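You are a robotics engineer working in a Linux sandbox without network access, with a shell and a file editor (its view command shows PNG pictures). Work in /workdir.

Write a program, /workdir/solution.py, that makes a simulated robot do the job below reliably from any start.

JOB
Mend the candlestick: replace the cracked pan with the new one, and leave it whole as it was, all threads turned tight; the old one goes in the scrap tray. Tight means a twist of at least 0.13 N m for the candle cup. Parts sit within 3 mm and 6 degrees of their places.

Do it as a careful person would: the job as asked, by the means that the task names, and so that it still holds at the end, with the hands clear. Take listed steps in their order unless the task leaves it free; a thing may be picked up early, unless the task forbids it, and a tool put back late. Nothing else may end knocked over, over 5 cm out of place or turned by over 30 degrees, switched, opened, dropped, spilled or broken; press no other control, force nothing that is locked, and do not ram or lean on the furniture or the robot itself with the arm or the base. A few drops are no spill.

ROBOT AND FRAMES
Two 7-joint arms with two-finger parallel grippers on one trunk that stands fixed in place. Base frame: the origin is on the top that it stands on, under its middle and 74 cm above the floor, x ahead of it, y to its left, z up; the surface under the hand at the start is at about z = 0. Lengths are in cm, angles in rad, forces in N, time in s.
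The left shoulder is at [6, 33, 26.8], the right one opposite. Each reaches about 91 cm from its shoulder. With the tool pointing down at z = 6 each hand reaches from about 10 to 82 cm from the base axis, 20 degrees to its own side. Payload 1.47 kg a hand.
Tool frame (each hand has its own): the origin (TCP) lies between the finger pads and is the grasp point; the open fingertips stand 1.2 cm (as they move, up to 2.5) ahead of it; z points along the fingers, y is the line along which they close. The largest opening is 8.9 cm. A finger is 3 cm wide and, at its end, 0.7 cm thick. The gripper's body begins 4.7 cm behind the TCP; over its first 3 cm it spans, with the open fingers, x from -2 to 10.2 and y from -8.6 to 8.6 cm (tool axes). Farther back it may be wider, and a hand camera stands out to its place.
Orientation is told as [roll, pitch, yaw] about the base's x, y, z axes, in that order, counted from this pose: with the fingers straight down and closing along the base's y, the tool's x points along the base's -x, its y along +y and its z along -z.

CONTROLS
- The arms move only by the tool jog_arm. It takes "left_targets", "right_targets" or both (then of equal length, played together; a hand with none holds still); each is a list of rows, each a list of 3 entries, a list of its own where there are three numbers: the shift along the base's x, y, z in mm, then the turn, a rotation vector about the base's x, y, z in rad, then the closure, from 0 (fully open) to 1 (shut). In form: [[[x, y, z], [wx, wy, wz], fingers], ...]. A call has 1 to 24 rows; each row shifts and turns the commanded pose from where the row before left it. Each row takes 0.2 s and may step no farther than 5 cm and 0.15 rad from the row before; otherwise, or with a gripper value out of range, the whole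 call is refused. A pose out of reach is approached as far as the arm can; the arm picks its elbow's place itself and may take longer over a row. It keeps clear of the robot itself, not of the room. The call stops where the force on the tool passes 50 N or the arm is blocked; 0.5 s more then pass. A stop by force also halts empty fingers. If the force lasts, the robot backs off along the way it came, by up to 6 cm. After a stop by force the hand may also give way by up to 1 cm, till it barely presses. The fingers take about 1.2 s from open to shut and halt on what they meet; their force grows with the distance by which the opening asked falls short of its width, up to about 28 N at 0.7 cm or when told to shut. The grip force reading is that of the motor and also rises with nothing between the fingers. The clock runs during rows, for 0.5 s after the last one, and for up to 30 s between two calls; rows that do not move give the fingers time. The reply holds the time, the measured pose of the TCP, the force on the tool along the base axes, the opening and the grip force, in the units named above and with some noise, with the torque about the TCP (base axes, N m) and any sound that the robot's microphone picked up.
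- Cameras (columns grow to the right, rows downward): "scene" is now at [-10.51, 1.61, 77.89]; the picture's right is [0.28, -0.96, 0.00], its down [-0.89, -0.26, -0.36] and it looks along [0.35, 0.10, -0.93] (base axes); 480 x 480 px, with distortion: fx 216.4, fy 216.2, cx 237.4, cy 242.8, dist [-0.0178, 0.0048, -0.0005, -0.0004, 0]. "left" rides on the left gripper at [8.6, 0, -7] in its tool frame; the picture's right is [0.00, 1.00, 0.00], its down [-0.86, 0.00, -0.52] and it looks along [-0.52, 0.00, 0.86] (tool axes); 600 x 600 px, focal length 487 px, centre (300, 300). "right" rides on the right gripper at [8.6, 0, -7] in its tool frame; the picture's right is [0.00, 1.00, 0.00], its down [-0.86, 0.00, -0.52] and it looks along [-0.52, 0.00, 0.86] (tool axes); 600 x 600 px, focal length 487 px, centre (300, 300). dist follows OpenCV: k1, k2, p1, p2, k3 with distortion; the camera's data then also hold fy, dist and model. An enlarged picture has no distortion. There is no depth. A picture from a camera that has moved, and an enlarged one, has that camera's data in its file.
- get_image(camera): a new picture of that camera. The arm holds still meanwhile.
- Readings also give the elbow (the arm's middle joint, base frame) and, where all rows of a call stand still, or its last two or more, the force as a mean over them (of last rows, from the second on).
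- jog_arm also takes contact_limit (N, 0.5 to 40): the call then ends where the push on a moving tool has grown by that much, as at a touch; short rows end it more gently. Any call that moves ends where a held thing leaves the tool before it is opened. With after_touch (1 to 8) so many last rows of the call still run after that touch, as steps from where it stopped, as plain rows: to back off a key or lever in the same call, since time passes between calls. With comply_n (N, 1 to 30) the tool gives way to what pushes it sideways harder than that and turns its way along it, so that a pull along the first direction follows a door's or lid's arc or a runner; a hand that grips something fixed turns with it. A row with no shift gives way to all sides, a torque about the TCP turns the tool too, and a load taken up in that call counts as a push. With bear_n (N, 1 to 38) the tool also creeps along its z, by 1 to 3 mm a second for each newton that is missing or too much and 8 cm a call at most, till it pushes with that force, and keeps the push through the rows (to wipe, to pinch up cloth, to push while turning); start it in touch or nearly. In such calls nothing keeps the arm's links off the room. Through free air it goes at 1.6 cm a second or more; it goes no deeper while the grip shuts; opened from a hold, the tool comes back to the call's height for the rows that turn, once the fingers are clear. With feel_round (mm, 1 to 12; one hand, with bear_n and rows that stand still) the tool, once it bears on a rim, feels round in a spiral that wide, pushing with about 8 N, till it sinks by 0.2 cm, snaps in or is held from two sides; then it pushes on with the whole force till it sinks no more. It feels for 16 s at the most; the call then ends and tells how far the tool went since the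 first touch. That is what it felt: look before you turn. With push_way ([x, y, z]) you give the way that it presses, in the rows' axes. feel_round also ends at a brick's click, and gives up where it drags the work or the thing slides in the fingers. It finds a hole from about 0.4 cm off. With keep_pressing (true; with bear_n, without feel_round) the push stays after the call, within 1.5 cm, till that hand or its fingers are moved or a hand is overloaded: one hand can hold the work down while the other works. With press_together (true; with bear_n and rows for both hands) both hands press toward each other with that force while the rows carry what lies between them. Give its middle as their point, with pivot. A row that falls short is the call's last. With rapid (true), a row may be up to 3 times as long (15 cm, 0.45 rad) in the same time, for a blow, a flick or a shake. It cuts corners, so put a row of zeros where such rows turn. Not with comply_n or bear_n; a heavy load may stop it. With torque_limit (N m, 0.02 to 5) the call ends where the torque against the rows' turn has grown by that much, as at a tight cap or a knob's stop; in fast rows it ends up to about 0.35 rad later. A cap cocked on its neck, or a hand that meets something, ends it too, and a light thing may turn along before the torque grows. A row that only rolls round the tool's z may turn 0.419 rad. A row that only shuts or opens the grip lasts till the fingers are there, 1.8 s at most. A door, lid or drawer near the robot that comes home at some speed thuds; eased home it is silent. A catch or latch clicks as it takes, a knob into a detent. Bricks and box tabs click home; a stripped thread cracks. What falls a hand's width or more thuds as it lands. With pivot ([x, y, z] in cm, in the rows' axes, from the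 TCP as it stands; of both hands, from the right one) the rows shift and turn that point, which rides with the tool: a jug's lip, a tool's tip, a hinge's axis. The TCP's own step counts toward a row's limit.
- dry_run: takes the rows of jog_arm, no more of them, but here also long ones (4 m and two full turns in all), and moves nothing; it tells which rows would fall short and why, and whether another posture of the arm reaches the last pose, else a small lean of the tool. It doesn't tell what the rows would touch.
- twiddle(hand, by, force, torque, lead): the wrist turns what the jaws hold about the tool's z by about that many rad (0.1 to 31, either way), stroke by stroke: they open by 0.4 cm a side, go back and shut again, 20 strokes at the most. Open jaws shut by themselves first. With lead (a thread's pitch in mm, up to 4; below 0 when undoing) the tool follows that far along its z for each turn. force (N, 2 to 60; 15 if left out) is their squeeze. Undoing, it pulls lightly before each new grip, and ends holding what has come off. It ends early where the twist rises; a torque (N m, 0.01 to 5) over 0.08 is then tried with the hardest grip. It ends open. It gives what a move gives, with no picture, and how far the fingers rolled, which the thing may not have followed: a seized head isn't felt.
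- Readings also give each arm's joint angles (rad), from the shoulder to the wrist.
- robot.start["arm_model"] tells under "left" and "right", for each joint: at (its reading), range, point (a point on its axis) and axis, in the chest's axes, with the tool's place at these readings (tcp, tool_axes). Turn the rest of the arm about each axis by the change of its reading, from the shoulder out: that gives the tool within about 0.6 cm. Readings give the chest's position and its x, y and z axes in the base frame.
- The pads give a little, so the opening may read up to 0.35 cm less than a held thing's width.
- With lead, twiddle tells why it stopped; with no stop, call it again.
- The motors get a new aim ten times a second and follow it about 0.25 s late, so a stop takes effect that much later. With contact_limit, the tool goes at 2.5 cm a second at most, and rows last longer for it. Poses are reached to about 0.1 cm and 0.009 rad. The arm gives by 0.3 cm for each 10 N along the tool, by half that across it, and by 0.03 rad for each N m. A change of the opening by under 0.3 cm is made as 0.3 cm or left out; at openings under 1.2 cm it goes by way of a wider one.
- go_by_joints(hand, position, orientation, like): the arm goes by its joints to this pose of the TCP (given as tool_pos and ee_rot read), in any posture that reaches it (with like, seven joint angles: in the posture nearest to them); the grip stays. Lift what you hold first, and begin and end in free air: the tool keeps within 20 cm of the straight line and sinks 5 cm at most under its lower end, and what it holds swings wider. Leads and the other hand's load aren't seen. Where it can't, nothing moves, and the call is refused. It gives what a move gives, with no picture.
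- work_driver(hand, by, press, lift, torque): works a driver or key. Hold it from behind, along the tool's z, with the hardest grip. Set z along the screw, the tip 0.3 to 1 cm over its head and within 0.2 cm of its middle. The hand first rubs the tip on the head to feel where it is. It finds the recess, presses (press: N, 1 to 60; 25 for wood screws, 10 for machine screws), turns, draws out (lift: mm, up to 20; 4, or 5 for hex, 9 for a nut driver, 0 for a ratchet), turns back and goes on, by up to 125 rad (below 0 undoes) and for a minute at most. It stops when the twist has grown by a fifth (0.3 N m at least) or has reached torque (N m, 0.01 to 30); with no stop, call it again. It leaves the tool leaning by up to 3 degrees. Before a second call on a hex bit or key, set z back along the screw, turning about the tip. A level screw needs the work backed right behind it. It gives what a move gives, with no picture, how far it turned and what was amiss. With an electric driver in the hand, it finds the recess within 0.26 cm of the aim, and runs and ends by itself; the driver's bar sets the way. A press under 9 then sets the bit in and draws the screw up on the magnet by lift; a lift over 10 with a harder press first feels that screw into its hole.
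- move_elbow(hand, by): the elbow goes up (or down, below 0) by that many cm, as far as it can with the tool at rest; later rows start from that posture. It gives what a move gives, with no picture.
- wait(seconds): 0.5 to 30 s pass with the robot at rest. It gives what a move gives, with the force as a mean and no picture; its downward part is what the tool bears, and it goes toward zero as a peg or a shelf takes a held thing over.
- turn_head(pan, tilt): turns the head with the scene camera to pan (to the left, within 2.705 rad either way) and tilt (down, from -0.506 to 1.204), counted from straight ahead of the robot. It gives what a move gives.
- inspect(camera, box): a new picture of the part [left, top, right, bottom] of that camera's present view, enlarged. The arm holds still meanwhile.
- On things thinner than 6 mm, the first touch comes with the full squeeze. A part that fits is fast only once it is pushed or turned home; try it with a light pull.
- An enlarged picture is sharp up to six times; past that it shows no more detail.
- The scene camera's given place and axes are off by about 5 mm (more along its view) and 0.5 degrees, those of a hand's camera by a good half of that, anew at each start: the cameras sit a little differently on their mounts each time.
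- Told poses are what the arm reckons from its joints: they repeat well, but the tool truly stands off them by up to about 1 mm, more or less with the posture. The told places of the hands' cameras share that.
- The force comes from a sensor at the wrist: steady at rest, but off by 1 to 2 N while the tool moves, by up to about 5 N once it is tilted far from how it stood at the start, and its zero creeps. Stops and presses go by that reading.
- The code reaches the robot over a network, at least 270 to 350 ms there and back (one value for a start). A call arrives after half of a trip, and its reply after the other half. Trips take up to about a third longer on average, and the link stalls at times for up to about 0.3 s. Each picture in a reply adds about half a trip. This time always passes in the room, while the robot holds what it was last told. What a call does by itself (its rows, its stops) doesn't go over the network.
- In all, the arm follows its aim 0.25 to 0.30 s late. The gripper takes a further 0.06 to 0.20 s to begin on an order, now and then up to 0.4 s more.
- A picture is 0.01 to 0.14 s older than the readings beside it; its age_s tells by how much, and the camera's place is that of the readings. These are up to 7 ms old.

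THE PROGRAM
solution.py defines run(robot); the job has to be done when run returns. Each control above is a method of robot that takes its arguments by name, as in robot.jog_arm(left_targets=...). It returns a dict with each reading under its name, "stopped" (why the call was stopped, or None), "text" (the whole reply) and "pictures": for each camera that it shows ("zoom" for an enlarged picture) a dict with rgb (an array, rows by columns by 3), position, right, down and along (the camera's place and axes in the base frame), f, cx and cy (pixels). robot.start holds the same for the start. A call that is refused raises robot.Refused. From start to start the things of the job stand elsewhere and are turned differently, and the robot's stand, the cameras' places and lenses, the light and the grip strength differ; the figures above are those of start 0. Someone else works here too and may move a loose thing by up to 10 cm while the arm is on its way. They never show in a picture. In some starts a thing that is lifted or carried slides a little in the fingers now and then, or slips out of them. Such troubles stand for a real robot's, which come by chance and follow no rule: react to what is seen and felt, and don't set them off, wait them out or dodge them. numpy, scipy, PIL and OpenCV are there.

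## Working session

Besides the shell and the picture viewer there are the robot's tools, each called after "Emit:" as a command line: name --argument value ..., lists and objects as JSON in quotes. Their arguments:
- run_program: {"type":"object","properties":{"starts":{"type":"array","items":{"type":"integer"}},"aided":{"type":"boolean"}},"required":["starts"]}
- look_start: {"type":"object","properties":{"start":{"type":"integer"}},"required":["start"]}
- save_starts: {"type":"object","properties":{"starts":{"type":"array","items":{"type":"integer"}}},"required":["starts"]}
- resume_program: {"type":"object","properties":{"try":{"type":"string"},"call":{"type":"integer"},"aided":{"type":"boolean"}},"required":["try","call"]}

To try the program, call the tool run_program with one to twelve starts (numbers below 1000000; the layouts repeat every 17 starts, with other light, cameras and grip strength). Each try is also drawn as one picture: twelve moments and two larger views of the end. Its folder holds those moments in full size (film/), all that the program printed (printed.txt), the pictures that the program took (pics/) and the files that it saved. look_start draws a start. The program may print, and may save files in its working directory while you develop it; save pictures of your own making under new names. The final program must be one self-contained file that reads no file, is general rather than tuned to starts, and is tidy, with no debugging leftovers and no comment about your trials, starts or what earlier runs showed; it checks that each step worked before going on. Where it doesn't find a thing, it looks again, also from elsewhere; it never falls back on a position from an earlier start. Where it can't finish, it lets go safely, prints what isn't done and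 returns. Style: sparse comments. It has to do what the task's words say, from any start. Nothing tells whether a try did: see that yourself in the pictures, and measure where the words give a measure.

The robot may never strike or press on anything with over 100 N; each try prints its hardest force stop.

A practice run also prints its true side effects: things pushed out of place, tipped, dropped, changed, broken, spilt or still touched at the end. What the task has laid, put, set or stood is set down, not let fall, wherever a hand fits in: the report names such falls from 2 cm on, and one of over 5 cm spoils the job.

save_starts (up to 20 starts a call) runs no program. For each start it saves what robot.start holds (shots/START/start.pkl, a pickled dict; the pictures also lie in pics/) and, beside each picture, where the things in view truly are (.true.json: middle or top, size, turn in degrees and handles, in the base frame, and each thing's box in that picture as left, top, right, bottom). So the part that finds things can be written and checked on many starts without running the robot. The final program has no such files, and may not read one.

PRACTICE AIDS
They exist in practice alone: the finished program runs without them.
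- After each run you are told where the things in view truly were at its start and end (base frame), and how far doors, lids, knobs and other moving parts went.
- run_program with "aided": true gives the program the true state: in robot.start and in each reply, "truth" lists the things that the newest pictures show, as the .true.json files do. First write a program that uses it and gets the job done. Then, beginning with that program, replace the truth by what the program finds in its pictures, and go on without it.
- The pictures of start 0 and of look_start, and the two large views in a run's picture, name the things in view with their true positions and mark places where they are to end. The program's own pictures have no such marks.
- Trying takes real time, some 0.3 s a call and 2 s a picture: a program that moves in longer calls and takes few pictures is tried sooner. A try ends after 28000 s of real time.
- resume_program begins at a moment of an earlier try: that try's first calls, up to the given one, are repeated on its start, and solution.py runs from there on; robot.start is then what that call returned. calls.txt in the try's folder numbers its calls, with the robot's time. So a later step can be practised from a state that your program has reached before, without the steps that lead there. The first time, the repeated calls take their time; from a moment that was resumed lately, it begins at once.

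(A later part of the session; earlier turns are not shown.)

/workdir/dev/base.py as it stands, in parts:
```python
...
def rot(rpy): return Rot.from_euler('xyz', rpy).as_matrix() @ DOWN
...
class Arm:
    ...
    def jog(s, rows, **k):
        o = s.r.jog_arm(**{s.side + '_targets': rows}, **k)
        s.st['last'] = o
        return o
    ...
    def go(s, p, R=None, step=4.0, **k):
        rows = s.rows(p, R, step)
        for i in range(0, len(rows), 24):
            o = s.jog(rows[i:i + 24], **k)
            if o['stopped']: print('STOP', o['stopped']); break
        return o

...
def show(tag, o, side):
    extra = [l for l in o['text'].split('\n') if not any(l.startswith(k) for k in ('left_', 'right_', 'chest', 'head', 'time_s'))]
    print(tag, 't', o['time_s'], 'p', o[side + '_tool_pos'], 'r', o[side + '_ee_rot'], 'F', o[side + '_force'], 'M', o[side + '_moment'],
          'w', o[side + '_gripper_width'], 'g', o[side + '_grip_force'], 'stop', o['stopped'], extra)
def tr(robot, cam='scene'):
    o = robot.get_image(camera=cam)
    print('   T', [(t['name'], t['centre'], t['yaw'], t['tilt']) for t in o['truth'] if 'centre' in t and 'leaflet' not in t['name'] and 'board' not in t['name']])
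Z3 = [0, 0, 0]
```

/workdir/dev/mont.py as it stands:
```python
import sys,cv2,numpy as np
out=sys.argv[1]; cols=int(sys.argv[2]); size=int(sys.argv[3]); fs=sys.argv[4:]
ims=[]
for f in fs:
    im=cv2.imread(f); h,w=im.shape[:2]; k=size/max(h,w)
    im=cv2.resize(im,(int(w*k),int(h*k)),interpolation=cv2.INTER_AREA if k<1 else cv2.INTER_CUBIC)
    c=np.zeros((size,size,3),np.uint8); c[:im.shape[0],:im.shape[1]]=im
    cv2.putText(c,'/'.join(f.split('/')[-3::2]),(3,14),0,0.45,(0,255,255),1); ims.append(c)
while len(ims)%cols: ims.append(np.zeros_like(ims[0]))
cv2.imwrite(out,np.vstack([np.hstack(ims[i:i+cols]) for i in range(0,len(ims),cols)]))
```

```bash
cd /workdir; cut -c1-260 runs/004_start3/printed.txt | head -24; cat runs/004_start3/calls.txt | tr '\n' ';'; P=runs/004_start3/pics; ls $P/*.png | tr '\n' ' '; python3 dev/mont.py pics/m.png 4 450 $(ls $P/*_left.png $P/*_right.png | grep -v 000_)
```

```text
above t 3.3 p [26.05, 0.65, 34.06] r [0.001, -0.002, 0.004] F [-0.1, -0.1, 0.0] M [0.02, 0.0, 0.01] w 8.88 g 0.0 stop None ["left joints allow a turn about the tool's z of: [1.047, -5.934]"]
down t 4.7 p [26.21, 0.83, 23.54] r [-0.003, 0.003, -0.005] F [0.1, -0.1, 0.1] M [0.02, 0.01, 0.01] w 4.4 g 0.1 stop None ["left joints allow a turn about the tool's z of: [1.047, -5.934]"]
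shut t 7.0 p [26.2, 0.76, 23.48] r [-0.003, 0.002, -0.005] F [0.0, -0.2, 0.3] M [0.03, 0.0, 0.01] w 1.88 g 27.8 stop None ["left joints allow a turn about the tool's z of: [1.047, -5.934]"]
still t 8.4 p [26.2, 0.76, 23.48] r [-0.003, 0.002, -0.005] F [-0.1, -0.1, 0.3] M [0.01, -0.01, 0.01] w 1.88 g 28.5 stop None ["left joints allow a turn about the tool's z of: [1.047, -5.934]"]
pull t 10.4 p [26.19, 0.76, 23.96] r [-0.003, 0.002, -0.005] F [-0.1, -0.1, -0.3] M [0.02, -0.02, 0.01] w 1.88 g 28.1 stop None ["left joints allow a turn about the tool's z of: [1.047, -5.934]"]
pull t 12.0 p [26.2, 0.78, 24.48] r [-0.003, 0.002, -0.005] F [0.0, 0.0, -0.3] M [0.01, 0.0, 0.01] w 1.88 g 27.8 stop None ["left joints allow a turn about the tool's z of: [1.047, -5.934]"]
pull t 13.6 p [26.21, 0.78, 25.01] r [-0.003, 0.002, -0.005] F [0.0, 0.1, -0.4] M [-0.01, -0.01, 0.0] w 1.88 g 27.8 stop None ["left joints allow a turn about the tool's z of: [1.047, -5.934]"]
pull t 15.2 p [26.21, 0.81, 25.46] r [-0.003, 0.002, -0.005] F [-0.1, -0.2, -0.3] M [0.03, -0.01, 0.0] w 1.88 g 28.1 stop None ["left joints allow a turn about the tool's z of: [1.047, -5.934]"]
pull t 16.8 p [26.2, 0.83, 25.96] r [-0.003, 0.002, -0.005] F [0.0, -0.2, -0.4] M [0.03, -0.01, 0.01] w 1.88 g 28.2 stop None ["left joints allow a turn about the tool's z of: [1.047, -5.934]"]
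pull t 18.4 p [26.17, 0.83, 26.46] r [-0.003, 0.002, -0.005] F [0.0, -0.1, -0.3] M [0.02, -0.01, 0.0] w 1.88 g 27.7 stop None ["left joints allow a turn about the tool's z of: [1.047, -5.934]"]
   T [('candlestick stem', [26.1, 0.7, 7.6], -90.0, 0), ('new pan', [24.9, 20.3, 1.6], -100.0, 0), ('red candle', [26.1, 0.8, 24.0], -89.0, 1), ('candle cup', [26.1, 0.7, 15.3], -90.0, 0), ('cracked pan', [26.1, 0.7, 13.4], -90.0, 0), ('scrap tray', [23.7, -21
up t 19.9 p [26.11, 0.64, 30.06] r [-0.003, 0.002, -0.005] F [-0.2, -0.2, -0.3] M [0.03, -0.03, 0.01] w 1.88 g 27.8 stop None ["left joints allow a turn about the tool's z of: [1.047, -5.934]"]
over t 22.1 p [40.18, 14.31, 29.96] r [-0.005, 0.002, -0.005] F [-0.2, -0.3, -0.5] M [0.05, -0.03, 0.01] w 1.88 g 28.1 stop None ["left joints allow a turn about the tool's z of: [1.396, -5.76]"]
over t 23.9 p [40.03, 14.34, 12.5] r [-0.003, 0.002, -0.003] F [-0.2, -0.1, -0.1] M [0.01, -0.02, 0.0] w 1.88 g 28.0 stop None ["left joints allow a turn about the tool's z of: [0.524, -5.585]"]
STOP stopped in row 13 (left hand): the force on the tool changed by as much as was asked; the commanded pose now lies on the row's line, as far along as the tool got
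in t 27.8 p [40.17, 14.16, 9.27] r [-0.003, 0.002, -0.005] F [-0.2, 0.0, 0.4] M [0.05, -0.01, 0.01] w 1.88 g 27.9 stop stopped in row 13 (left hand): the force on the tool changed by as much as was asked; the commanded pose now lies on the row's line, as far a
   T [('candlestick stem', [26.1, 0.7, 7.6], -90.0, 0), ('new pan', [24.9, 20.3, 1.6], -100.0, 0), ('red candle', [40.1, 14.1, 6.8], -89.0, 0), ('candle cup', [26.1, 0.7, 15.3], -90.0, 0), ('cracked pan', [26.1, 0.7, 13.4], -90.0, 0), ('scrap tray', [23.7, -21
open t 29.8 p [40.17, 14.15, 9.27] r [-0.003, 0.002, -0.005] F [-0.2, 0.0, 0.0] M [0.01, -0.04, 0.0] w 4.44 g 0.0 stop None ["left joints allow a turn about the tool's z of: [0.349, -5.585]"]
   T [('candlestick stem', [26.1, 0.7, 7.6], -90.0, 0), ('new pan', [24.9, 20.3, 1.6], -100.0, 0), ('red candle', [40.1, 14.1, 6.8], -89.0, 0), ('candle cup', [26.1, 0.7, 15.3], -90.0, 0), ('cracked pan', [26.1, 0.7, 13.4], -90.0, 0), ('scrap tray', [23.7, -21
above t 35.6 p [26.07, 0.65, 24.96] r [-0.003, 0.002, 0.002] F [-0.2, -0.5, -0.3] M [0.08, -0.04, 0.0] w 5.28 g 0.0 stop None ["right joints allow a turn about the tool's z of: [5.934, -1.047]"]
down t 37.2 p [26.11, 0.67, 17.26] r [-0.002, 0.002, 0.0] F [0.1, 0.1, 0.0] M [-0.02, 0.0, 0.01] w 5.28 g 0.1 stop None ["right joints allow a turn about the tool's z of: [5.236, -1.047]"]
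shut t 39.4 p [26.11, 0.71, 17.28] r [0.002, 0.0, 0.0] F [0.0, 0.9, -0.1] M [-0.01, -0.01, 0.0] w 3.0 g 28.1 stop None ["right joints allow a turn about the tool's z of: [5.236, -1.047]"]
still t 40.8 p [26.11, 0.7, 17.28] r [0.002, 0.0, 0.002] F [-0.2, 0.9, 0.2] M [0.0, -0.04, 0.03] w 3.0 g 27.6 stop None ["right joints allow a turn about the tool's z of: [5.236, -1.047]"]
   T [('candlestick stem', [26.1, 0.7, 7.6], -90.0, 0), ('new pan', [24.9, 20.3, 1.6], -100.0, 0), ('red candle', [40.1, 14.1, 6.8], -89.0, 0), ('candle cup', [26.1, 0.7, 15.3], -90.0, 0), ('cracked pan', [26.1, 0.7, 13.4], -90.0, 0), ('scrap tray', [23.7, -21
1 1.5 s jog_arm;2 3.3 s jog_arm;3 4.7 s jog_arm;4 5.0 s get_image;5 7.0 s jog_arm;6 8.4 s jog_arm;7 8.7 s get_image;8 10.4 s jog_arm;9 12.0 s jog_arm;10 13.6 s jog_arm;11 15.2 s jog_arm;12 16.8 s jog_arm;13 18.4 s jog_arm;14 18.6 s get_image;15 19.9 s jog_arm;16 20.2 s get_image;17 22.1 s jog_arm;18 23.9 s jog_arm;19 24.2 s get_image;20 27.8 s jog_arm;21 28.0 s get_image;22 29.8 s jog_arm;23 30.1 s get_image;24 31.8 s jog_arm;25 33.2 s jog_arm;26 35.6 s jog_arm;27 35.9 s get_image;28 37.2 s jog_arm;29 37.5 s get_image;30 39.4 s jog_arm;31 40.8 s jog_arm;32 41.1 s get_image;33 41.5 s get_image;34 43.3 s jog_arm;35 44.9 s jog_arm;36 46.5 s jog_arm;37 48.0 s jog_arm;38 49.6 s jog_arm;39 51.2 s jog_arm;40 51.5 s get_image;runs/004_start3/pics/000_left.png runs/004_start3/pics/000_right.png runs/004_start3/pics/000_scene.png runs/004_start3/pics/004_left.png runs/004_start3/pics/008_left.png runs/004_start3/pics/016_scene.png runs/004_start3/pics/018_left.png runs/004_start3/pics/022_left.png runs/004_start3/pics/024_scene.png runs/004_start3/pics/026_scene.png runs/004_start3/pics/031_right.png runs/004_start3/pics/033_right.png runs/004_start3/pics/037_right.png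 runs/004_start3/pics/038_scene.png runs/004_start3/pics/046_scene.png 
```

View /workdir/pics/m.png

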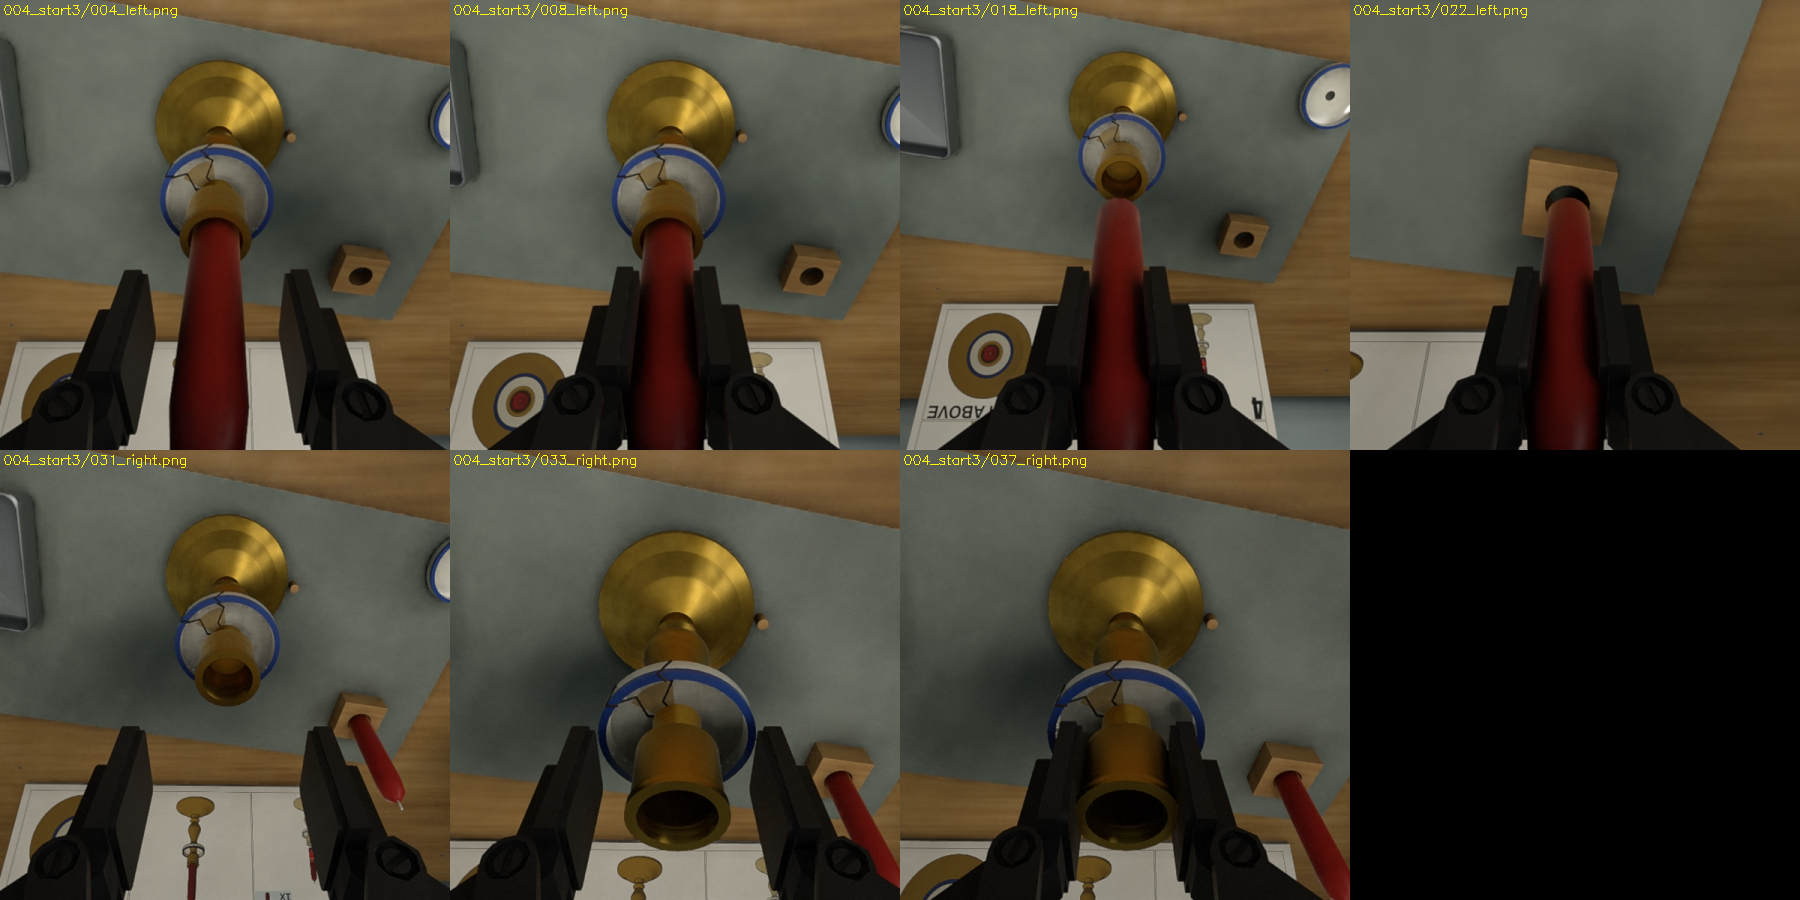

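```bash
cd /workdir; cat dev/base.py > solution.py; cat >> solution.py <<'E'

def run(robot):
    st = {'last': robot.start}
    L, Rr = Arm(robot, 'left', st), Arm(robot, 'right', st)
    for i in range(8):
        o = robot.twiddle(hand='right', by=-6.28, force=15, lead=-1.25); st['last'] = o
        show('tw', o, 'right')
        tr(robot, 'right')
        if o['right_grip_force'] > 5: break
    Rr.grip = 1
    show('up', Rr.go(Rr.p + [0, 0, 4], step=0.5, contact_limit=3), 'right')
    tr(robot, 'right')
    show('up', Rr.go(Rr.p + [0, -6, 0]), 'right')
    tr(robot, 'right')
E
```

```text
(no output)
```

Emit:
resume_program --try "004_start3" --call 39 --aided true

```text
start 3: the program ran to its end; ended at 236 s after 14 calls; force stops 0; side effects: cs cup is still touched; picture: runs/005_start3/film.png
truly, at the start (base frame, cm): candlestick stem middle [26.1, 0.7, 7.6], turned -90.0 degrees; new pan middle [24.9, 20.3, 1.6], turned -100.0 degrees; red candle middle [26.1, 0.7, 21.0], turned -90.0 degrees; candle cup middle [26.1, 0.7, 15.3], turned -90.0 degrees; cracked pan middle [26.1, 0.7, 13.4], turned -90.0 degrees; scrap tray top [23.7, -21.5, 1.3], turned -100.0 degrees; candlestick project board middle [30.8, -4.5, 1.5], turned -100.0 degrees; scrap tray middle [23.7, -21.5, 2.2], turned -100.0 degrees; candlestick leaflet middle [61.5, -3.0, 13.3], turned -91.0 degrees
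truly, at the end (base frame, cm): candlestick stem middle [26.3, 0.8, 7.6], turned 70.0 degrees; new pan middle [24.9, 20.3, 1.6], turned -100.0 degrees; red candle middle [40.1, 14.1, 6.8], turned -89.0 degrees; candle cup middle [26.3, -5.2, 20.3], turned -118.0 degrees; cracked pan middle [26.3, 0.8, 13.4], turned 67.0 degrees; scrap tray top [23.7, -21.5, 1.3], turned -100.0 degrees; candlestick project board middle [30.8, -4.5, 1.5], turned -100.0 degrees; scrap tray middle [23.7, -21.5, 2.2], turned -100.0 degrees; candlestick leaflet middle [61.5, -3.0, 13.3], turned -91.0 degrees
26.1, 0.7, 15.6], -76.0, 0), ('cracked pan', [26.1, 0.7, 13.4], -90.0, 0), ('scrap tray', [23.7, -21.5, 2.2], -100.0, 0)]
tw t 154.5 p [26.11, 0.69, 17.63] r [0.002, -0.004, 0.23] F [0.0, -0.2, 0.0] M [0.03, -0.01, 0.0] w 4.48 g 0.1 stop None ['fingers rolled: -6.283', 'strokes: 3']
   T [('candlestick stem', [26.1, 0.7, 7.6], -89.0, 0), ('new pan', [24.9, 20.3, 1.6], -100.0, 0), ('red candle', [40.1, 14.1, 6.8], -89.0, 0), ('candle cup', [26.1, 0.7, 15.7], -76.0, 0), ('cracked pan', [26.1, 0.7, 13.4], -89.0, 0), ('scrap tray', [23.7, -21.5, 2.2], -100.0, 0)]
tw t 189.7 p [26.14, 0.67, 17.73] r [0.002, 0.005, 0.232] F [0.1, 0.1, 0.0] M [-0.01, 0.02, -0.01] w 4.48 g 0.1 stop None ['fingers rolled: -6.283', 'strokes: 3']
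   T [('candlestick stem', [26.1, 0.7, 7.6], -89.0, 0), ('new pan', [24.9, 20.3, 1.6], -100.0, 0), ('red candle', [40.1, 14.1, 6.8], -89.0, 0), ('candle cup', [26.1, 0.7, 15.8], -77.0, 0), ('cracked pan', [26.1, 0.7, 13.4], -89.0, 0), ('scrap tray', [23.7, -21.5, 2.2], -100.0, 0)]
tw t 231.1 p [26.66, 0.85, 18.3] r [0.005, 0.002, 0.206] F [0.6, 0.5, -1.0] M [-0.05, 0.02, -0.01] w 3.0 g 27.8 stop it has come off its thread and is still held ['fingers rolled: -6.283', 'strokes: 4', 'stopped: it has come off its thread and is still held']
   T [('candlestick stem', [26.3, 0.8, 7.6], 70.0, 0), ('new pan', [24.9, 20.3, 1.6], -100.0, 0), ('red candle', [40.1, 14.1, 6.8], -89.0, 0), ('candle cup', [26.3, 0.8, 16.3], -118.0, 0), ('cracked pan', [26.3, 0.8, 13.4], 67.0, 0), ('scrap tray', [23.7, -21.5, 2.2], -100.0, 0)]
up t 234.0 p [26.68, 0.85, 22.34] r [0.005, 0.002, 0.206] F [0.3, -0.1, -1.2] M [0.02, 0.04, -0.02] w 3.0 g 28.1 stop None ["right joints allow a turn about the tool's z of: [6.109, -0.698]"]
   T [('candlestick stem', [26.3, 0.8, 7.6], 70.0, 0), ('new pan', [24.9, 20.3, 1.6], -100.0, 0), ('red candle', [40.1, 14.1, 6.8], -89.0, 0), ('candle cup', [26.3, 0.8, 20.3], -118.0, 0), ('cracked pan', [26.3, 0.8, 13.4], 67.0, 0), ('scrap tray', [23.7, -21.5, 2.2], -100.0, 0)]
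up t 235.6 p [26.62, -5.13, 22.34] r [0.007, 0.002, 0.206] F [0.1, 0.2, -0.7] M [-0.04, 0.01, -0.02] w 3.0 g 27.9 stop None ["right joints allow a turn about the tool's z of: [6.283, -0.698]"]
   T [('candlestick stem', [26.3, 0.8, 7.6], 70.0, 0), ('new pan', [24.9, 20.3, 1.6], -100.0, 0), ('red candle', [40.1, 14.1, 6.8], -89.0, 0), ('candle cup', [26.3, -5.2, 20.3], -118.0, 0), ('cracked pan', [26.3, 0.8, 13.4], 67.0, 0), ('scrap tray', [23.7, -21.5, 2.2], -100.0, 0)]
```

```bash
cd /workdir; cut -c1-330 runs/005_start3/printed.txt | head -5; P=runs/005_start3/pics; python3 dev/mont.py pics/m.png 4 450 $(ls $P/*_right.png | grep -v 000_| tail -8)
```

```text
tw t 84.9 p [26.08, 0.69, 17.36] r [0.0, 0.005, 0.233] F [-0.2, -0.3, 0.2] M [0.03, -0.03, 0.0] w 4.48 g 0.0 stop None ['fingers rolled: -6.283', 'strokes: 3']
   T [('candlestick stem', [26.1, 0.7, 7.6], -90.0, 0), ('new pan', [24.9, 20.3, 1.6], -100.0, 0), ('red candle', [40.1, 14.1, 6.8], -89.0, 0), ('candle cup', [26.1, 0.7, 15.4], -76.0, 0), ('cracked pan', [26.1, 0.7, 13.4], -90.0, 0), ('scrap tray', [23.7, -21.5, 2.2], -100.0, 0)]
tw t 119.6 p [26.09, 0.72, 17.54] r [-0.004, 0.0, 0.232] F [-0.1, 0.0, -0.1] M [0.0, -0.01, -0.01] w 4.48 g 0.1 stop None ['fingers rolled: -6.283', 'strokes: 3']
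   T [('candlestick stem', [26.1, 0.7, 7.6], -90.0, 0), ('new pan', [24.9, 20.3, 1.6], -100.0, 0), ('red candle', [40.1, 14.1, 6.8], -89.0, 0), ('candle cup', [26.1, 0.7, 15.6], -76.0, 0), ('cracked pan', [26.1, 0.7, 13.4], -90.0, 0), ('scrap tray', [23.7, -21.5, 2.2], -100.0, 0)]
tw t 154.5 p [26.11, 0.69, 17.63] r [0.002, -0.004, 0.23] F [0.0, -0.2, 0.0] M [0.03, -0.01, 0.0] w 4.48 g 0.1 stop None ['fingers rolled: -6.283', 'strokes: 3']
```

View /workdir/pics/m.png

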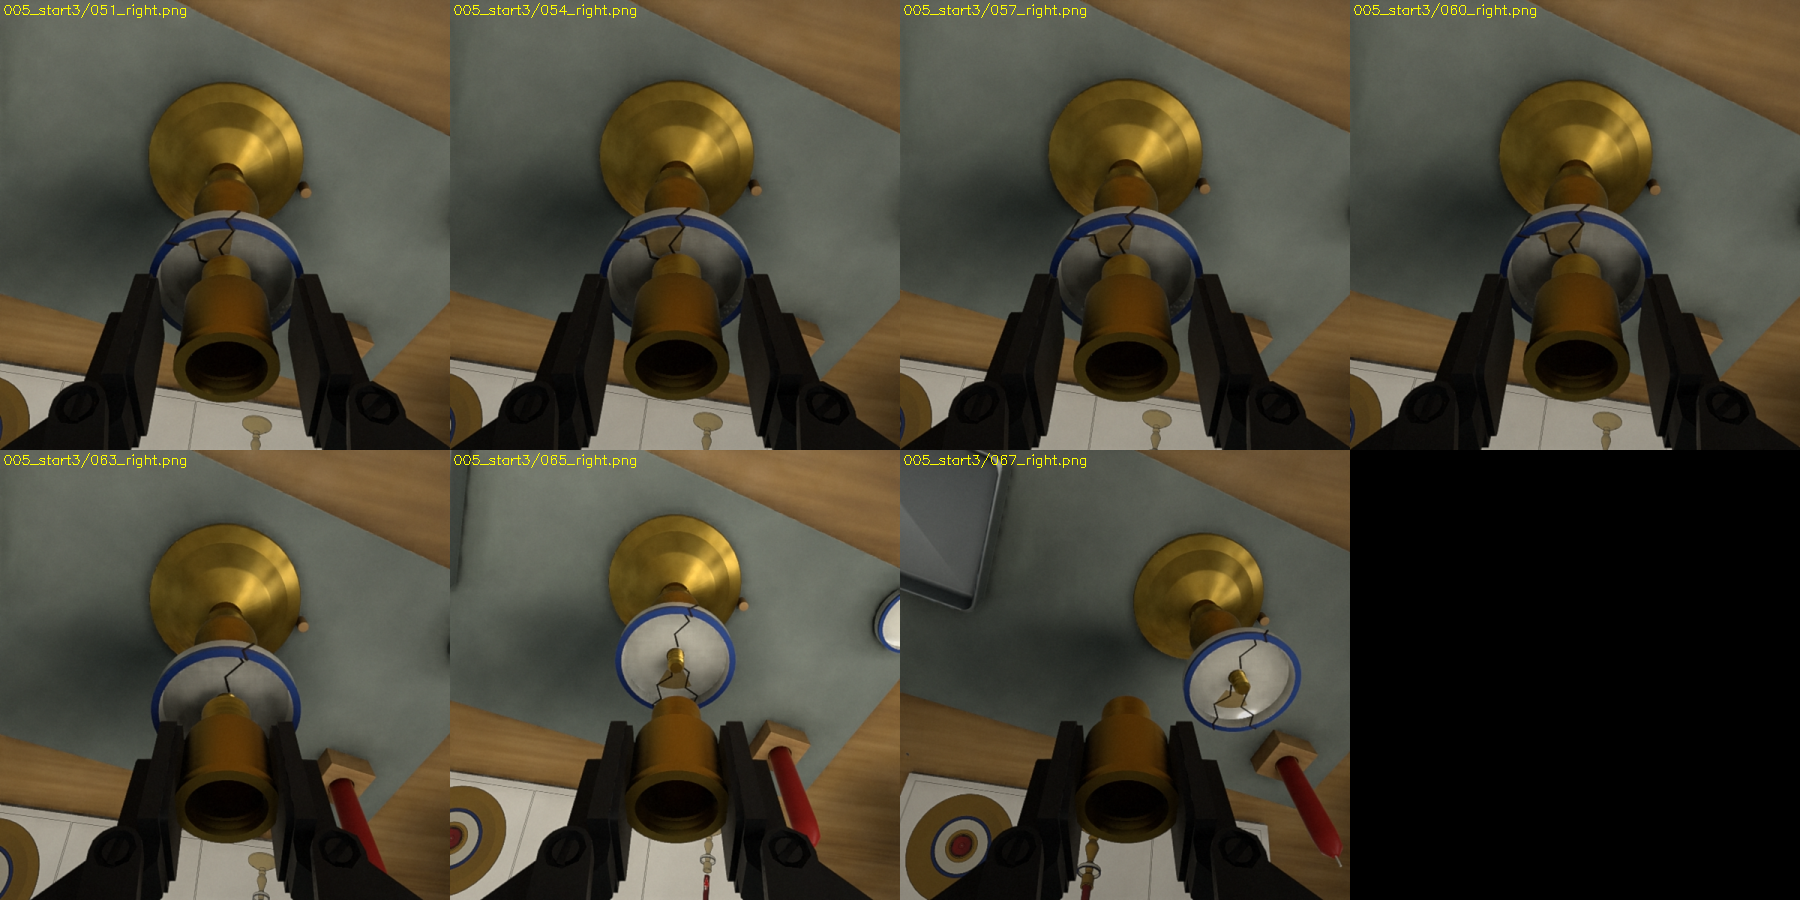

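```bash
cd /workdir; cat >> dev/base.py <<'E'
def brief(tag, o, side):
    print(tag, 't', o['time_s'], 'p', o[side + '_tool_pos'], 'r', o[side + '_ee_rot'], 'F', o[side + '_force'], 'M', o[side + '_moment'],
          'w', o[side + '_gripper_width'], 'g', o[side + '_grip_force'], (o['stopped'] or '')[:90], [l for l in o['text'].split('\n') if 'sound' in l or 'heard' in l])
def trs(robot, names=('stem', 'cup', 'pan'), cam='scene'):
    o = robot.get_image(camera=cam)
    print('   T', [(t['name'], t['centre'], t['yaw'], t['tilt']) for t in o['truth'] if 'centre' in t and any(t['name'].endswith(n) for n in names)])
E
cat dev/base.py > solution.py; cat >> solution.py <<'E'

def run(robot):
    st = {'last': robot.start}
    L, Rr = Arm(robot, 'left', st), Arm(robot, 'right', st)
    for i in range(20):
        brief('turn', Rr.jog([[Z3, [0, 0, -0.04], 1.0]] + [[Z3, Z3, 1.0]] * 6), 'right')
        if i % 3 == 2: trs(robot, ('stem', 'cup', 'cracked pan'))
    trs(robot)
    brief('press', Rr.jog([[Z3, Z3, 1.0]] * 10, bear_n=15, keep_pressing=True), 'right')
    for i in range(10):
        brief('turn', Rr.jog([[Z3, [0, 0, -0.04], 1.0]] + [[Z3, Z3, 1.0]] * 6), 'right')
        if i % 3 == 2: trs(robot, ('stem', 'cup', 'cracked pan'))
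E
```

```text
(no output)
```

Emit:
resume_program --try "004_start3" --call 39 --aided true

```text
start 3: the program ran to its end; ended at 124 s after 41 calls; force stops 0; side effects: cs cup is still touched; picture: runs/006_start3/film.png
truly, at the start (base frame, cm): candlestick stem middle [26.1, 0.7, 7.6], turned -90.0 degrees; new pan middle [24.9, 20.3, 1.6], turned -100.0 degrees; red candle middle [26.1, 0.7, 21.0], turned -90.0 degrees; candle cup middle [26.1, 0.7, 15.3], turned -90.0 degrees; cracked pan middle [26.1, 0.7, 13.4], turned -90.0 degrees; scrap tray top [23.7, -21.5, 1.3], turned -100.0 degrees; candlestick project board middle [30.8, -4.5, 1.5], turned -100.0 degrees; scrap tray middle [23.7, -21.5, 2.2], turned -100.0 degrees; candlestick leaflet middle [61.5, -3.0, 13.3], turned -91.0 degrees
truly, at the end (base frame, cm): candlestick stem middle [26.2, 0.9, 7.5], turned -94.0 degrees; new pan middle [24.9, 20.4, 1.5], turned -101.0 degrees; red candle middle [40.1, 14.1, 6.7], turned -89.0 degrees; candle cup middle [26.2, 0.9, 15.2], turned -116.0 degrees; cracked pan middle [26.2, 0.9, 13.3], turned -94.0 degrees; scrap tray top [23.7, -21.5, 1.2], turned -100.0 degrees; candlestick project board middle [30.8, -4.4, 1.4], turned -100.0 degrees; scrap tray middle [23.7, -21.5, 2.1], turned -100.0 degrees; candlestick leaflet middle [61.5, -3.0, 13.3], turned -91.0 degrees
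12] w 2.96 g 28.2  []
turn t 92.8 p [26.08, 0.71, 17.24] r [0.0, -0.001, -0.475] F [0.2, -0.1, 0.2] M [0.02, -0.01, 0.16] w 2.96 g 28.1  []
   T [('candlestick stem', [26.1, 0.7, 7.6], -91.0, 0), ('candle cup', [26.1, 0.7, 15.3], -108.0, 0), ('cracked pan', [26.1, 0.7, 13.4], -92.0, 0)]
turn t 95.5 p [26.13, 0.68, 17.24] r [-0.002, -0.002, -0.516] F [0.4, -0.5, 0.1] M [-0.05, 0.03, 0.09] w 2.92 g 27.7  []
turn t 97.7 p [26.09, 0.71, 17.24] r [0.0, -0.002, -0.559] F [-2.5, 1.2, 0.4] M [0.01, -0.02, 0.03] w 2.88 g 28.2  []
   T [('candlestick stem', [26.1, 0.7, 7.6], -92.0, 0), ('new pan', [24.9, 20.3, 1.6], -100.0, 0), ('candle cup', [26.1, 0.7, 15.3], -108.0, 0), ('cracked pan', [26.1, 0.7, 13.4], -92.0, 0)]
press t 100.9 p [26.15, 0.75, 17.16] r [0.0, -0.002, -0.564] F [-5.7, -5.5, 14.9] M [-0.19, 0.05, -0.05] w 2.88 g 27.9  []
turn t 103.1 p [26.19, 0.75, 17.15] r [-0.002, -0.002, -0.597] F [-4.9, -5.7, 14.3] M [-0.23, 0.1, 0.1] w 2.88 g 27.8  []
turn t 105.2 p [26.21, 0.75, 17.14] r [-0.002, 0.0, -0.639] F [-5.0, -5.6, 14.1] M [-0.15, 0.15, 0.14] w 2.84 g 28.1  []
turn t 107.5 p [26.19, 0.8, 17.13] r [0.002, -0.003, -0.675] F [-5.6, -5.5, 14.3] M [-0.14, 0.1, 0.17] w 2.84 g 28.4  []
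   T [('candlestick stem', [26.1, 0.8, 7.5], -93.0, 0), ('candle cup', [26.1, 0.8, 15.2], -109.0, 0), ('cracked pan', [26.1, 0.8, 13.3], -93.0, 0)]
turn t 110.1 p [26.2, 0.8, 17.12] r [0.004, -0.004, -0.712] F [-2.6, -3.4, 13.2] M [-0.18, 0.12, 0.26] w 2.88 g 28.4  []
turn t 112.3 p [26.18, 0.8, 17.08] r [0.005, -0.003, -0.747] F [-2.5, -3.6, 13.1] M [-0.2, 0.1, 0.29] w 2.88 g 28.1  []
turn t 114.5 p [26.17, 0.82, 17.06] r [0.007, -0.005, -0.792] F [-2.5, -3.6, 12.5] M [-0.17, 0.06, 0.27] w 2.88 g 27.6  []
   T [('candlestick stem', [26.1, 0.9, 7.5], -93.0, 0), ('candle cup', [26.1, 0.9, 15.2], -113.0, 0), ('cracked pan', [26.1, 0.9, 13.3], -93.0, 0)]
turn t 117.1 p [26.2, 0.81, 17.05] r [0.003, 0.0, -0.829] F [-2.0, -2.6, 10.8] M [-0.17, 0.04, 0.31] w 2.92 g 28.1  []
turn t 119.2 p [26.19, 0.82, 17.03] r [0.005, -0.002, -0.869] F [-2.2, -2.3, 10.7] M [-0.18, 0.12, 0.31] w 2.92 g 28.5  []
turn t 121.5 p [26.22, 0.84, 17.04] r [0.007, -0.002, -0.911] F [-2.4, -2.0, 10.7] M [-0.23, 0.15, 0.34] w 2.96 g 27.7  []
   T [('candlestick stem', [26.2, 0.9, 7.5], -94.0, 0), ('candle cup', [26.2, 0.9, 15.2], -115.0, 0), ('cracked pan', [26.2, 0.9, 13.3], -94.0, 0)]
turn t 124.1 p [26.24, 0.82, 17.03] r [0.005, -0.002, -0.95] F [-2.2, -2.2, 10.8] M [-0.25, 0.17, 0.28] w 2.96 g 28.1  []
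```

```bash
cd /workdir; cut -c1-230 $(ls -d runs/*/ | tail -1)printed.txt
```

```text
turn t 53.4 p [26.11, 0.7, 17.28] r [0.001, 0.0, 0.199] F [-0.2, -0.2, 0.4] M [0.03, -0.04, 0.02] w 3.0 g 28.0  []
turn t 55.6 p [26.11, 0.7, 17.28] r [0.002, 0.0, 0.16] F [0.2, -0.3, 0.6] M [0.06, 0.01, 0.01] w 3.0 g 27.6  []
turn t 57.8 p [26.1, 0.7, 17.28] r [0.002, 0.0, 0.117] F [0.0, 0.0, 0.4] M [0.01, -0.01, 0.01] w 3.0 g 27.6  []
   T [('candlestick stem', [26.1, 0.7, 7.6], -90.0, 0), ('candle cup', [26.1, 0.7, 15.3], -83.0, 0), ('cracked pan', [26.1, 0.7, 13.4], -90.0, 0)]
turn t 60.4 p [26.1, 0.7, 17.27] r [0.003, 0.0, 0.078] F [-0.3, -0.3, -0.3] M [0.06, -0.05, 0.01] w 3.0 g 27.7  []
turn t 62.6 p [26.1, 0.7, 17.27] r [0.004, 0.0, 0.04] F [0.0, 0.0, -0.1] M [0.03, 0.0, 0.03] w 3.0 g 27.8  []
turn t 64.8 p [26.1, 0.7, 17.27] r [0.003, 0.0, 0.003] F [-0.3, 0.2, 0.2] M [-0.02, -0.03, 0.02] w 3.0 g 28.1  []
   T [('candlestick stem', [26.1, 0.7, 7.6], -90.0, 0), ('candle cup', [26.1, 0.7, 15.3], -89.0, 0), ('cracked pan', [26.1, 0.7, 13.4], -90.0, 0)]
turn t 67.4 p [26.1, 0.7, 17.27] r [0.003, 0.0, -0.038] F [0.0, 0.1, -0.1] M [0.0, 0.01, 0.04] w 3.0 g 27.9  []
turn t 69.6 p [26.1, 0.7, 17.27] r [0.004, 0.002, -0.08] F [0.0, 0.1, 0.2] M [-0.01, 0.01, 0.07] w 3.0 g 28.0  []
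turn t 71.8 p [26.1, 0.7, 17.27] r [0.004, 0.002, -0.117] F [0.0, 0.0, 0.3] M [-0.01, -0.03, 0.09] w 3.0 g 27.8  []
   T [('candlestick stem', [26.1, 0.7, 7.6], -90.0, 0), ('candle cup', [26.1, 0.7, 15.3], -96.0, 0), ('cracked pan', [26.1, 0.7, 13.4], -90.0, 0)]
turn t 74.4 p [26.1, 0.7, 17.27] r [0.003, 0.002, -0.156] F [-0.1, 0.0, 0.3] M [0.0, -0.03, 0.09] w 3.0 g 28.0  []
turn t 76.6 p [26.1, 0.7, 17.27] r [0.003, 0.002, -0.194] F [0.2, 0.0, 0.1] M [0.0, 0.0, 0.13] w 3.0 g 28.3  []
turn t 78.8 p [26.1, 0.71, 17.27] r [0.002, -0.003, -0.237] F [-0.1, 0.1, 0.2] M [-0.04, -0.11, 0.14] w 3.0 g 28.8  []
   T [('candlestick stem', [26.1, 0.7, 7.6], -90.0, 0), ('candle cup', [26.1, 0.7, 15.3], -102.0, 0), ('cracked pan', [26.1, 0.7, 13.4], -90.0, 0)]
turn t 81.4 p [26.11, 0.7, 17.26] r [0.0, -0.004, -0.277] F [0.8, -0.4, 0.2] M [-0.05, 0.05, 0.15] w 3.0 g 28.5  []
turn t 83.6 p [26.1, 0.69, 17.26] r [0.0, -0.004, -0.316] F [-0.2, -0.4, 0.2] M [0.0, -0.03, 0.15] w 3.0 g 28.0  []
turn t 85.8 p [26.08, 0.7, 17.25] r [0.0, -0.002, -0.358] F [-0.5, 0.3, -0.1] M [0.01, 0.02, 0.13] w 2.96 g 27.8  []
   T [('candlestick stem', [26.1, 0.7, 7.6], -91.0, 0), ('candle cup', [26.1, 0.7, 15.3], -107.0, 0), ('cracked pan', [26.1, 0.7, 13.4], -91.0, 0)]
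turn t 88.4 p [26.08, 0.7, 17.25] r [0.0, -0.002, -0.4] F [0.1, 0.3, 0.7] M [-0.02, 0.03, 0.14] w 2.96 g 28.2  []
turn t 90.6 p [26.12, 0.69, 17.24] r [0.0, -0.002, -0.438] F [0.5, -0.5, -0.1] M [-0.02, -0.01, 0.12] w 2.96 g 28.2  []
turn t 92.8 p [26.08, 0.71, 17.24] r [0.0, -0.001, -0.475] F [0.2, -0.1, 0.2] M [0.02, -0.01, 0.16] w 2.96 g 28.1  []
   T [('candlestick stem', [26.1, 0.7, 7.6], -91.0, 0), ('candle cup', [26.1, 0.7, 15.3], -108.0, 0), ('cracked pan', [26.1, 0.7, 13.4], -92.0, 0)]
turn t 95.5 p [26.13, 0.68, 17.24] r [-0.002, -0.002, -0.516] F [0.4, -0.5, 0.1] M [-0.05, 0.03, 0.09] w 2.92 g 27.7  []
turn t 97.7 p [26.09, 0.71, 17.24] r [0.0, -0.002, -0.559] F [-2.5, 1.2, 0.4] M [0.01, -0.02, 0.03] w 2.88 g 28.2  []
   T [('candlestick stem', [26.1, 0.7, 7.6], -92.0, 0), ('new pan', [24.9, 20.3, 1.6], -100.0, 0), ('candle cup', [26.1, 0.7, 15.3], -108.0, 0), ('cracked pan', [26.1, 0.7, 13.4], -92.0, 0)]
press t 100.9 p [26.15, 0.75, 17.16] r [0.0, -0.002, -0.564] F [-5.7, -5.5, 14.9] M [-0.19, 0.05, -0.05] w 2.88 g 27.9  []
turn t 103.1 p [26.19, 0.75, 17.15] r [-0.002, -0.002, -0.597] F [-4.9, -5.7, 14.3] M [-0.23, 0.1, 0.1] w 2.88 g 27.8  []
turn t 105.2 p [26.21, 0.75, 17.14] r [-0.002, 0.0, -0.639] F [-5.0, -5.6, 14.1] M [-0.15, 0.15, 0.14] w 2.84 g 28.1  []
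turn t 107.5 p [26.19, 0.8, 17.13] r [0.002, -0.003, -0.675] F [-5.6, -5.5, 14.3] M [-0.14, 0.1, 0.17] w 2.84 g 28.4  []
   T [('candlestick stem', [26.1, 0.8, 7.5], -93.0, 0), ('candle cup', [26.1, 0.8, 15.2], -109.0, 0), ('cracked pan', [26.1, 0.8, 13.3], -93.0, 0)]
turn t 110.1 p [26.2, 0.8, 17.12] r [0.004, -0.004, -0.712] F [-2.6, -3.4, 13.2] M [-0.18, 0.12, 0.26] w 2.88 g 28.4  []
turn t 112.3 p [26.18, 0.8, 17.08] r [0.005, -0.003, -0.747] F [-2.5, -3.6, 13.1] M [-0.2, 0.1, 0.29] w 2.88 g 28.1  []
turn t 114.5 p [26.17, 0.82, 17.06] r [0.007, -0.005, -0.792] F [-2.5, -3.6, 12.5] M [-0.17, 0.06, 0.27] w 2.88 g 27.6  []
   T [('candlestick stem', [26.1, 0.9, 7.5], -93.0, 0), ('candle cup', [26.1, 0.9, 15.2], -113.0, 0), ('cracked pan', [26.1, 0.9, 13.3], -93.0, 0)]
turn t 117.1 p [26.2, 0.81, 17.05] r [0.003, 0.0, -0.829] F [-2.0, -2.6, 10.8] M [-0.17, 0.04, 0.31] w 2.92 g 28.1  []
turn t 119.2 p [26.19, 0.82, 17.03] r [0.005, -0.002, -0.869] F [-2.2, -2.3, 10.7] M [-0.18, 0.12, 0.31] w 2.92 g 28.5  []
turn t 121.5 p [26.22, 0.84, 17.04] r [0.007, -0.002, -0.911] F [-2.4, -2.0, 10.7] M [-0.23, 0.15, 0.34] w 2.96 g 27.7  []
   T [('candlestick stem', [26.2, 0.9, 7.5], -94.0, 0), ('candle cup', [26.2, 0.9, 15.2], -115.0, 0), ('cracked pan', [26.2, 0.9, 13.3], -94.0, 0)]
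turn t 124.1 p [26.24, 0.82, 17.03] r [0.005, -0.002, -0.95] F [-2.2, -2.2, 10.8] M [-0.25, 0.17, 0.28] w 2.96 g 28.1  []
```

```bash
cd /workdir; cat dev/base.py > solution.py; cat >> solution.py <<'E'

def run(robot):
    st = {'last': robot.start}
    L, Rr = Arm(robot, 'left', st), Arm(robot, 'right', st)
    A = Rr
    def room(o): return [l for l in o['text'].split('\n') if 'allow' in l or 'reach' in l]
    def roll(a, dz=0.0, **k):
        n = int(np.ceil(abs(a) / 0.4))
        return A.jog([[[0, 0, dz * 10 / n], [0, 0, a / n], A.grip]] * n, **k)
    for s in range(8):
        A.grip = 0.5; A.jog([[Z3, Z3, A.grip]])
        o = roll(-4.2 if s else -0.8); brief('back', o, 'right'); print(o['right_joint angles'], room(o))
        A.grip = 1; brief('shut', A.jog([[Z3, Z3, 1.0]]), 'right')
        o = roll(4.2, 0.125 * 4.2 / 6.283); brief('turn', o, 'right'); print(o['right_joint angles'], room(o))
        trs(robot, ('stem', 'cup', 'cracked pan'))
        if s >= 4:
            p = A.p
            o = A.jog([[[0, 0, 0.5], Z3, 1.0]] * 6 + [[Z3, Z3, 1.0]] * 3, contact_limit=2.5); brief('pull', o, 'right')
            trs(robot, ('stem', 'cup', 'cracked pan'))
            if not o['stopped']: break
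            brief('down', A.go(p), 'right')
    brief('up', A.go(A.p + [0, 0, 3], step=0.5, contact_limit=3), 'right')
    brief('away', A.go([30, -25, 25], rot([0, 0, 0])), 'right')
    # fingertip reach
    A = L
    A.go([33, 15, 25]); A.go([31, 18, 8]); 
    for g in (0, 0.2, 0.35, 0.5, 0.66, 0.78, 1.0):
        A.grip = g; A.jog([[Z3, Z3, g]])
        A.go([28, 14, 4.2])
        o = A.jog([[[0, 0, -1], Z3, g]] * 24, contact_limit=2); brief('touch', o, 'left')
        A.go([28, 14, 5])
    tgt = np.array([28, 14, 7.])
    for i in range(4):
        brief('fine', A.go(tgt), 'left')
    tgt = np.array([30, 12, 12.])
    for i in range(4):
        brief('fine', A.go(tgt), 'left')
E
```

```text
(no output)
```

Emit:
resume_program --try "004_start3" --call 39 --aided true

```text
start 3: the program ran to its end; ended at 189 s after 83 calls; force stops 0; side effects: cs cup is still touched; picture: runs/007_start3/film.png
truly, at the start (base frame, cm): candlestick stem middle [26.1, 0.7, 7.6], turned -90.0 degrees; new pan middle [24.9, 20.3, 1.6], turned -100.0 degrees; red candle middle [26.1, 0.7, 21.0], turned -90.0 degrees; candle cup middle [26.1, 0.7, 15.3], turned -90.0 degrees; cracked pan middle [26.1, 0.7, 13.4], turned -90.0 degrees; scrap tray top [23.7, -21.5, 1.3], turned -100.0 degrees; candlestick project board middle [30.8, -4.5, 1.5], turned -100.0 degrees; scrap tray middle [23.7, -21.5, 2.2], turned -100.0 degrees; candlestick leaflet middle [61.5, -3.0, 13.3], turned -91.0 degrees
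truly, at the end (base frame, cm): candlestick stem middle [26.1, 0.6, 7.6], turned -74.0 degrees; new pan middle [24.9, 20.3, 1.6], turned -100.0 degrees; red candle middle [40.1, 14.1, 6.8], turned -89.0 degrees; candle cup middle [30.0, -25.1, 23.0], turned -36.0 degrees; cracked pan middle [26.1, 0.7, 13.4], turned -74.0 degrees; scrap tray top [23.7, -21.5, 1.3], turned -100.0 degrees; candlestick project board middle [30.8, -4.5, 1.5], turned -100.0 degrees; scrap tray middle [23.7, -21.5, 2.2], turned -100.0 degrees; candlestick leaflet middle [61.5, -3.0, 13.3], turned -91.0 degrees
.003] F [0.0, 0.0, -1.2] M [-0.01, 0.0, 0.0] w 2.84 g 28.1  []
touch t 142.6 p [28.06, 13.94, 3.46] r [0.0, 0.003, -0.005] F [-0.3, -0.4, 0.7] M [0.08, -0.02, 0.0] w 8.84 g 0.5 stopped in row 10 (left hand): the force on the tool changed by as much as was asked; the  []
touch t 147.7 p [27.99, 13.96, 4.02] r [-0.002, 0.003, -0.005] F [-0.3, -0.2, 0.9] M [0.06, -0.03, 0.0] w 7.16 g 0.1 stopped in row 4 (left hand): the force on the tool changed by as much as was asked; the c []
touch t 154.5 p [28.01, 14.01, 3.01] r [-0.002, 0.002, -0.005] F [-0.1, -0.3, 0.3] M [0.05, -0.04, 0.0] w 5.76 g 0.0 stopped in row 14 (left hand): the force on the tool changed by as much as was asked; the  []
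touch t 160.9 p [28.01, 14.02, 3.24] r [-0.002, 0.002, -0.005] F [-0.3, -0.5, 0.5] M [0.06, -0.04, 0.0] w 4.44 g 0.1 stopped in row 12 (left hand): the force on the tool changed by as much as was asked; the  []
touch t 167.0 p [28.02, 13.96, 3.36] r [-0.002, 0.002, -0.005] F [-0.2, -0.1, 0.1] M [0.03, -0.02, 0.0] w 3.04 g 0.4 stopped in row 10 (left hand): the force on the tool changed by as much as was asked; the  []
touch t 173.2 p [28.01, 14.02, 3.4] r [-0.004, 0.002, -0.005] F [-0.2, -0.2, 0.1] M [0.04, -0.02, 0.0] w 1.96 g 0.3 stopped in row 10 (left hand): the force on the tool changed by as much as was asked; the  []
touch t 179.6 p [28.02, 13.99, 3.31] r [-0.004, 0.002, -0.005] F [-0.3, -0.3, 0.0] M [0.04, -0.04, 0.01] w 0.0 g 22.6 stopped in row 11 (left hand): the force on the tool changed by as much as was asked; the  []
fine t 181.6 p [28.02, 13.98, 7.05] r [-0.003, 0.0, -0.007] F [-0.1, -0.2, -0.2] M [0.04, -0.02, 0.0] w 0.0 g 22.5  []
fine t 182.6 p [28.03, 13.97, 7.03] r [-0.004, 0.002, -0.005] F [-0.2, -0.2, -0.2] M [0.04, -0.03, 0.0] w 0.0 g 22.9  []
fine t 183.6 p [28.05, 13.97, 6.93] r [-0.004, 0.002, -0.005] F [-0.1, -0.3, 0.0] M [0.06, -0.02, 0.0] w 0.0 g 22.1  []
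fine t 184.6 p [27.92, 13.96, 7.06] r [-0.003, 0.002, -0.007] F [-0.1, -0.3, -0.1] M [0.05, -0.02, 0.0] w 0.0 g 22.5  []
fine t 185.8 p [30.0, 12.07, 12.0] r [-0.003, 0.002, -0.007] F [0.3, -0.5, -0.1] M [0.06, 0.02, 0.0] w 0.0 g 22.4  []
fine t 186.8 p [30.01, 12.0, 11.95] r [-0.003, 0.002, -0.007] F [-0.2, -0.3, -0.2] M [0.05, -0.03, 0.0] w 0.0 g 22.4  []
fine t 187.8 p [29.99, 12.0, 12.02] r [-0.004, 0.001, -0.005] F [-0.3, -0.5, -0.1] M [0.08, -0.04, 0.0] w 0.0 g 22.0  []
fine t 188.8 p [30.0, 11.98, 12.04] r [-0.003, 0.002, -0.007] F [-0.1, -0.3, -0.2] M [0.05, -0.02, 0.01] w 0.0 g 22.3  []
```

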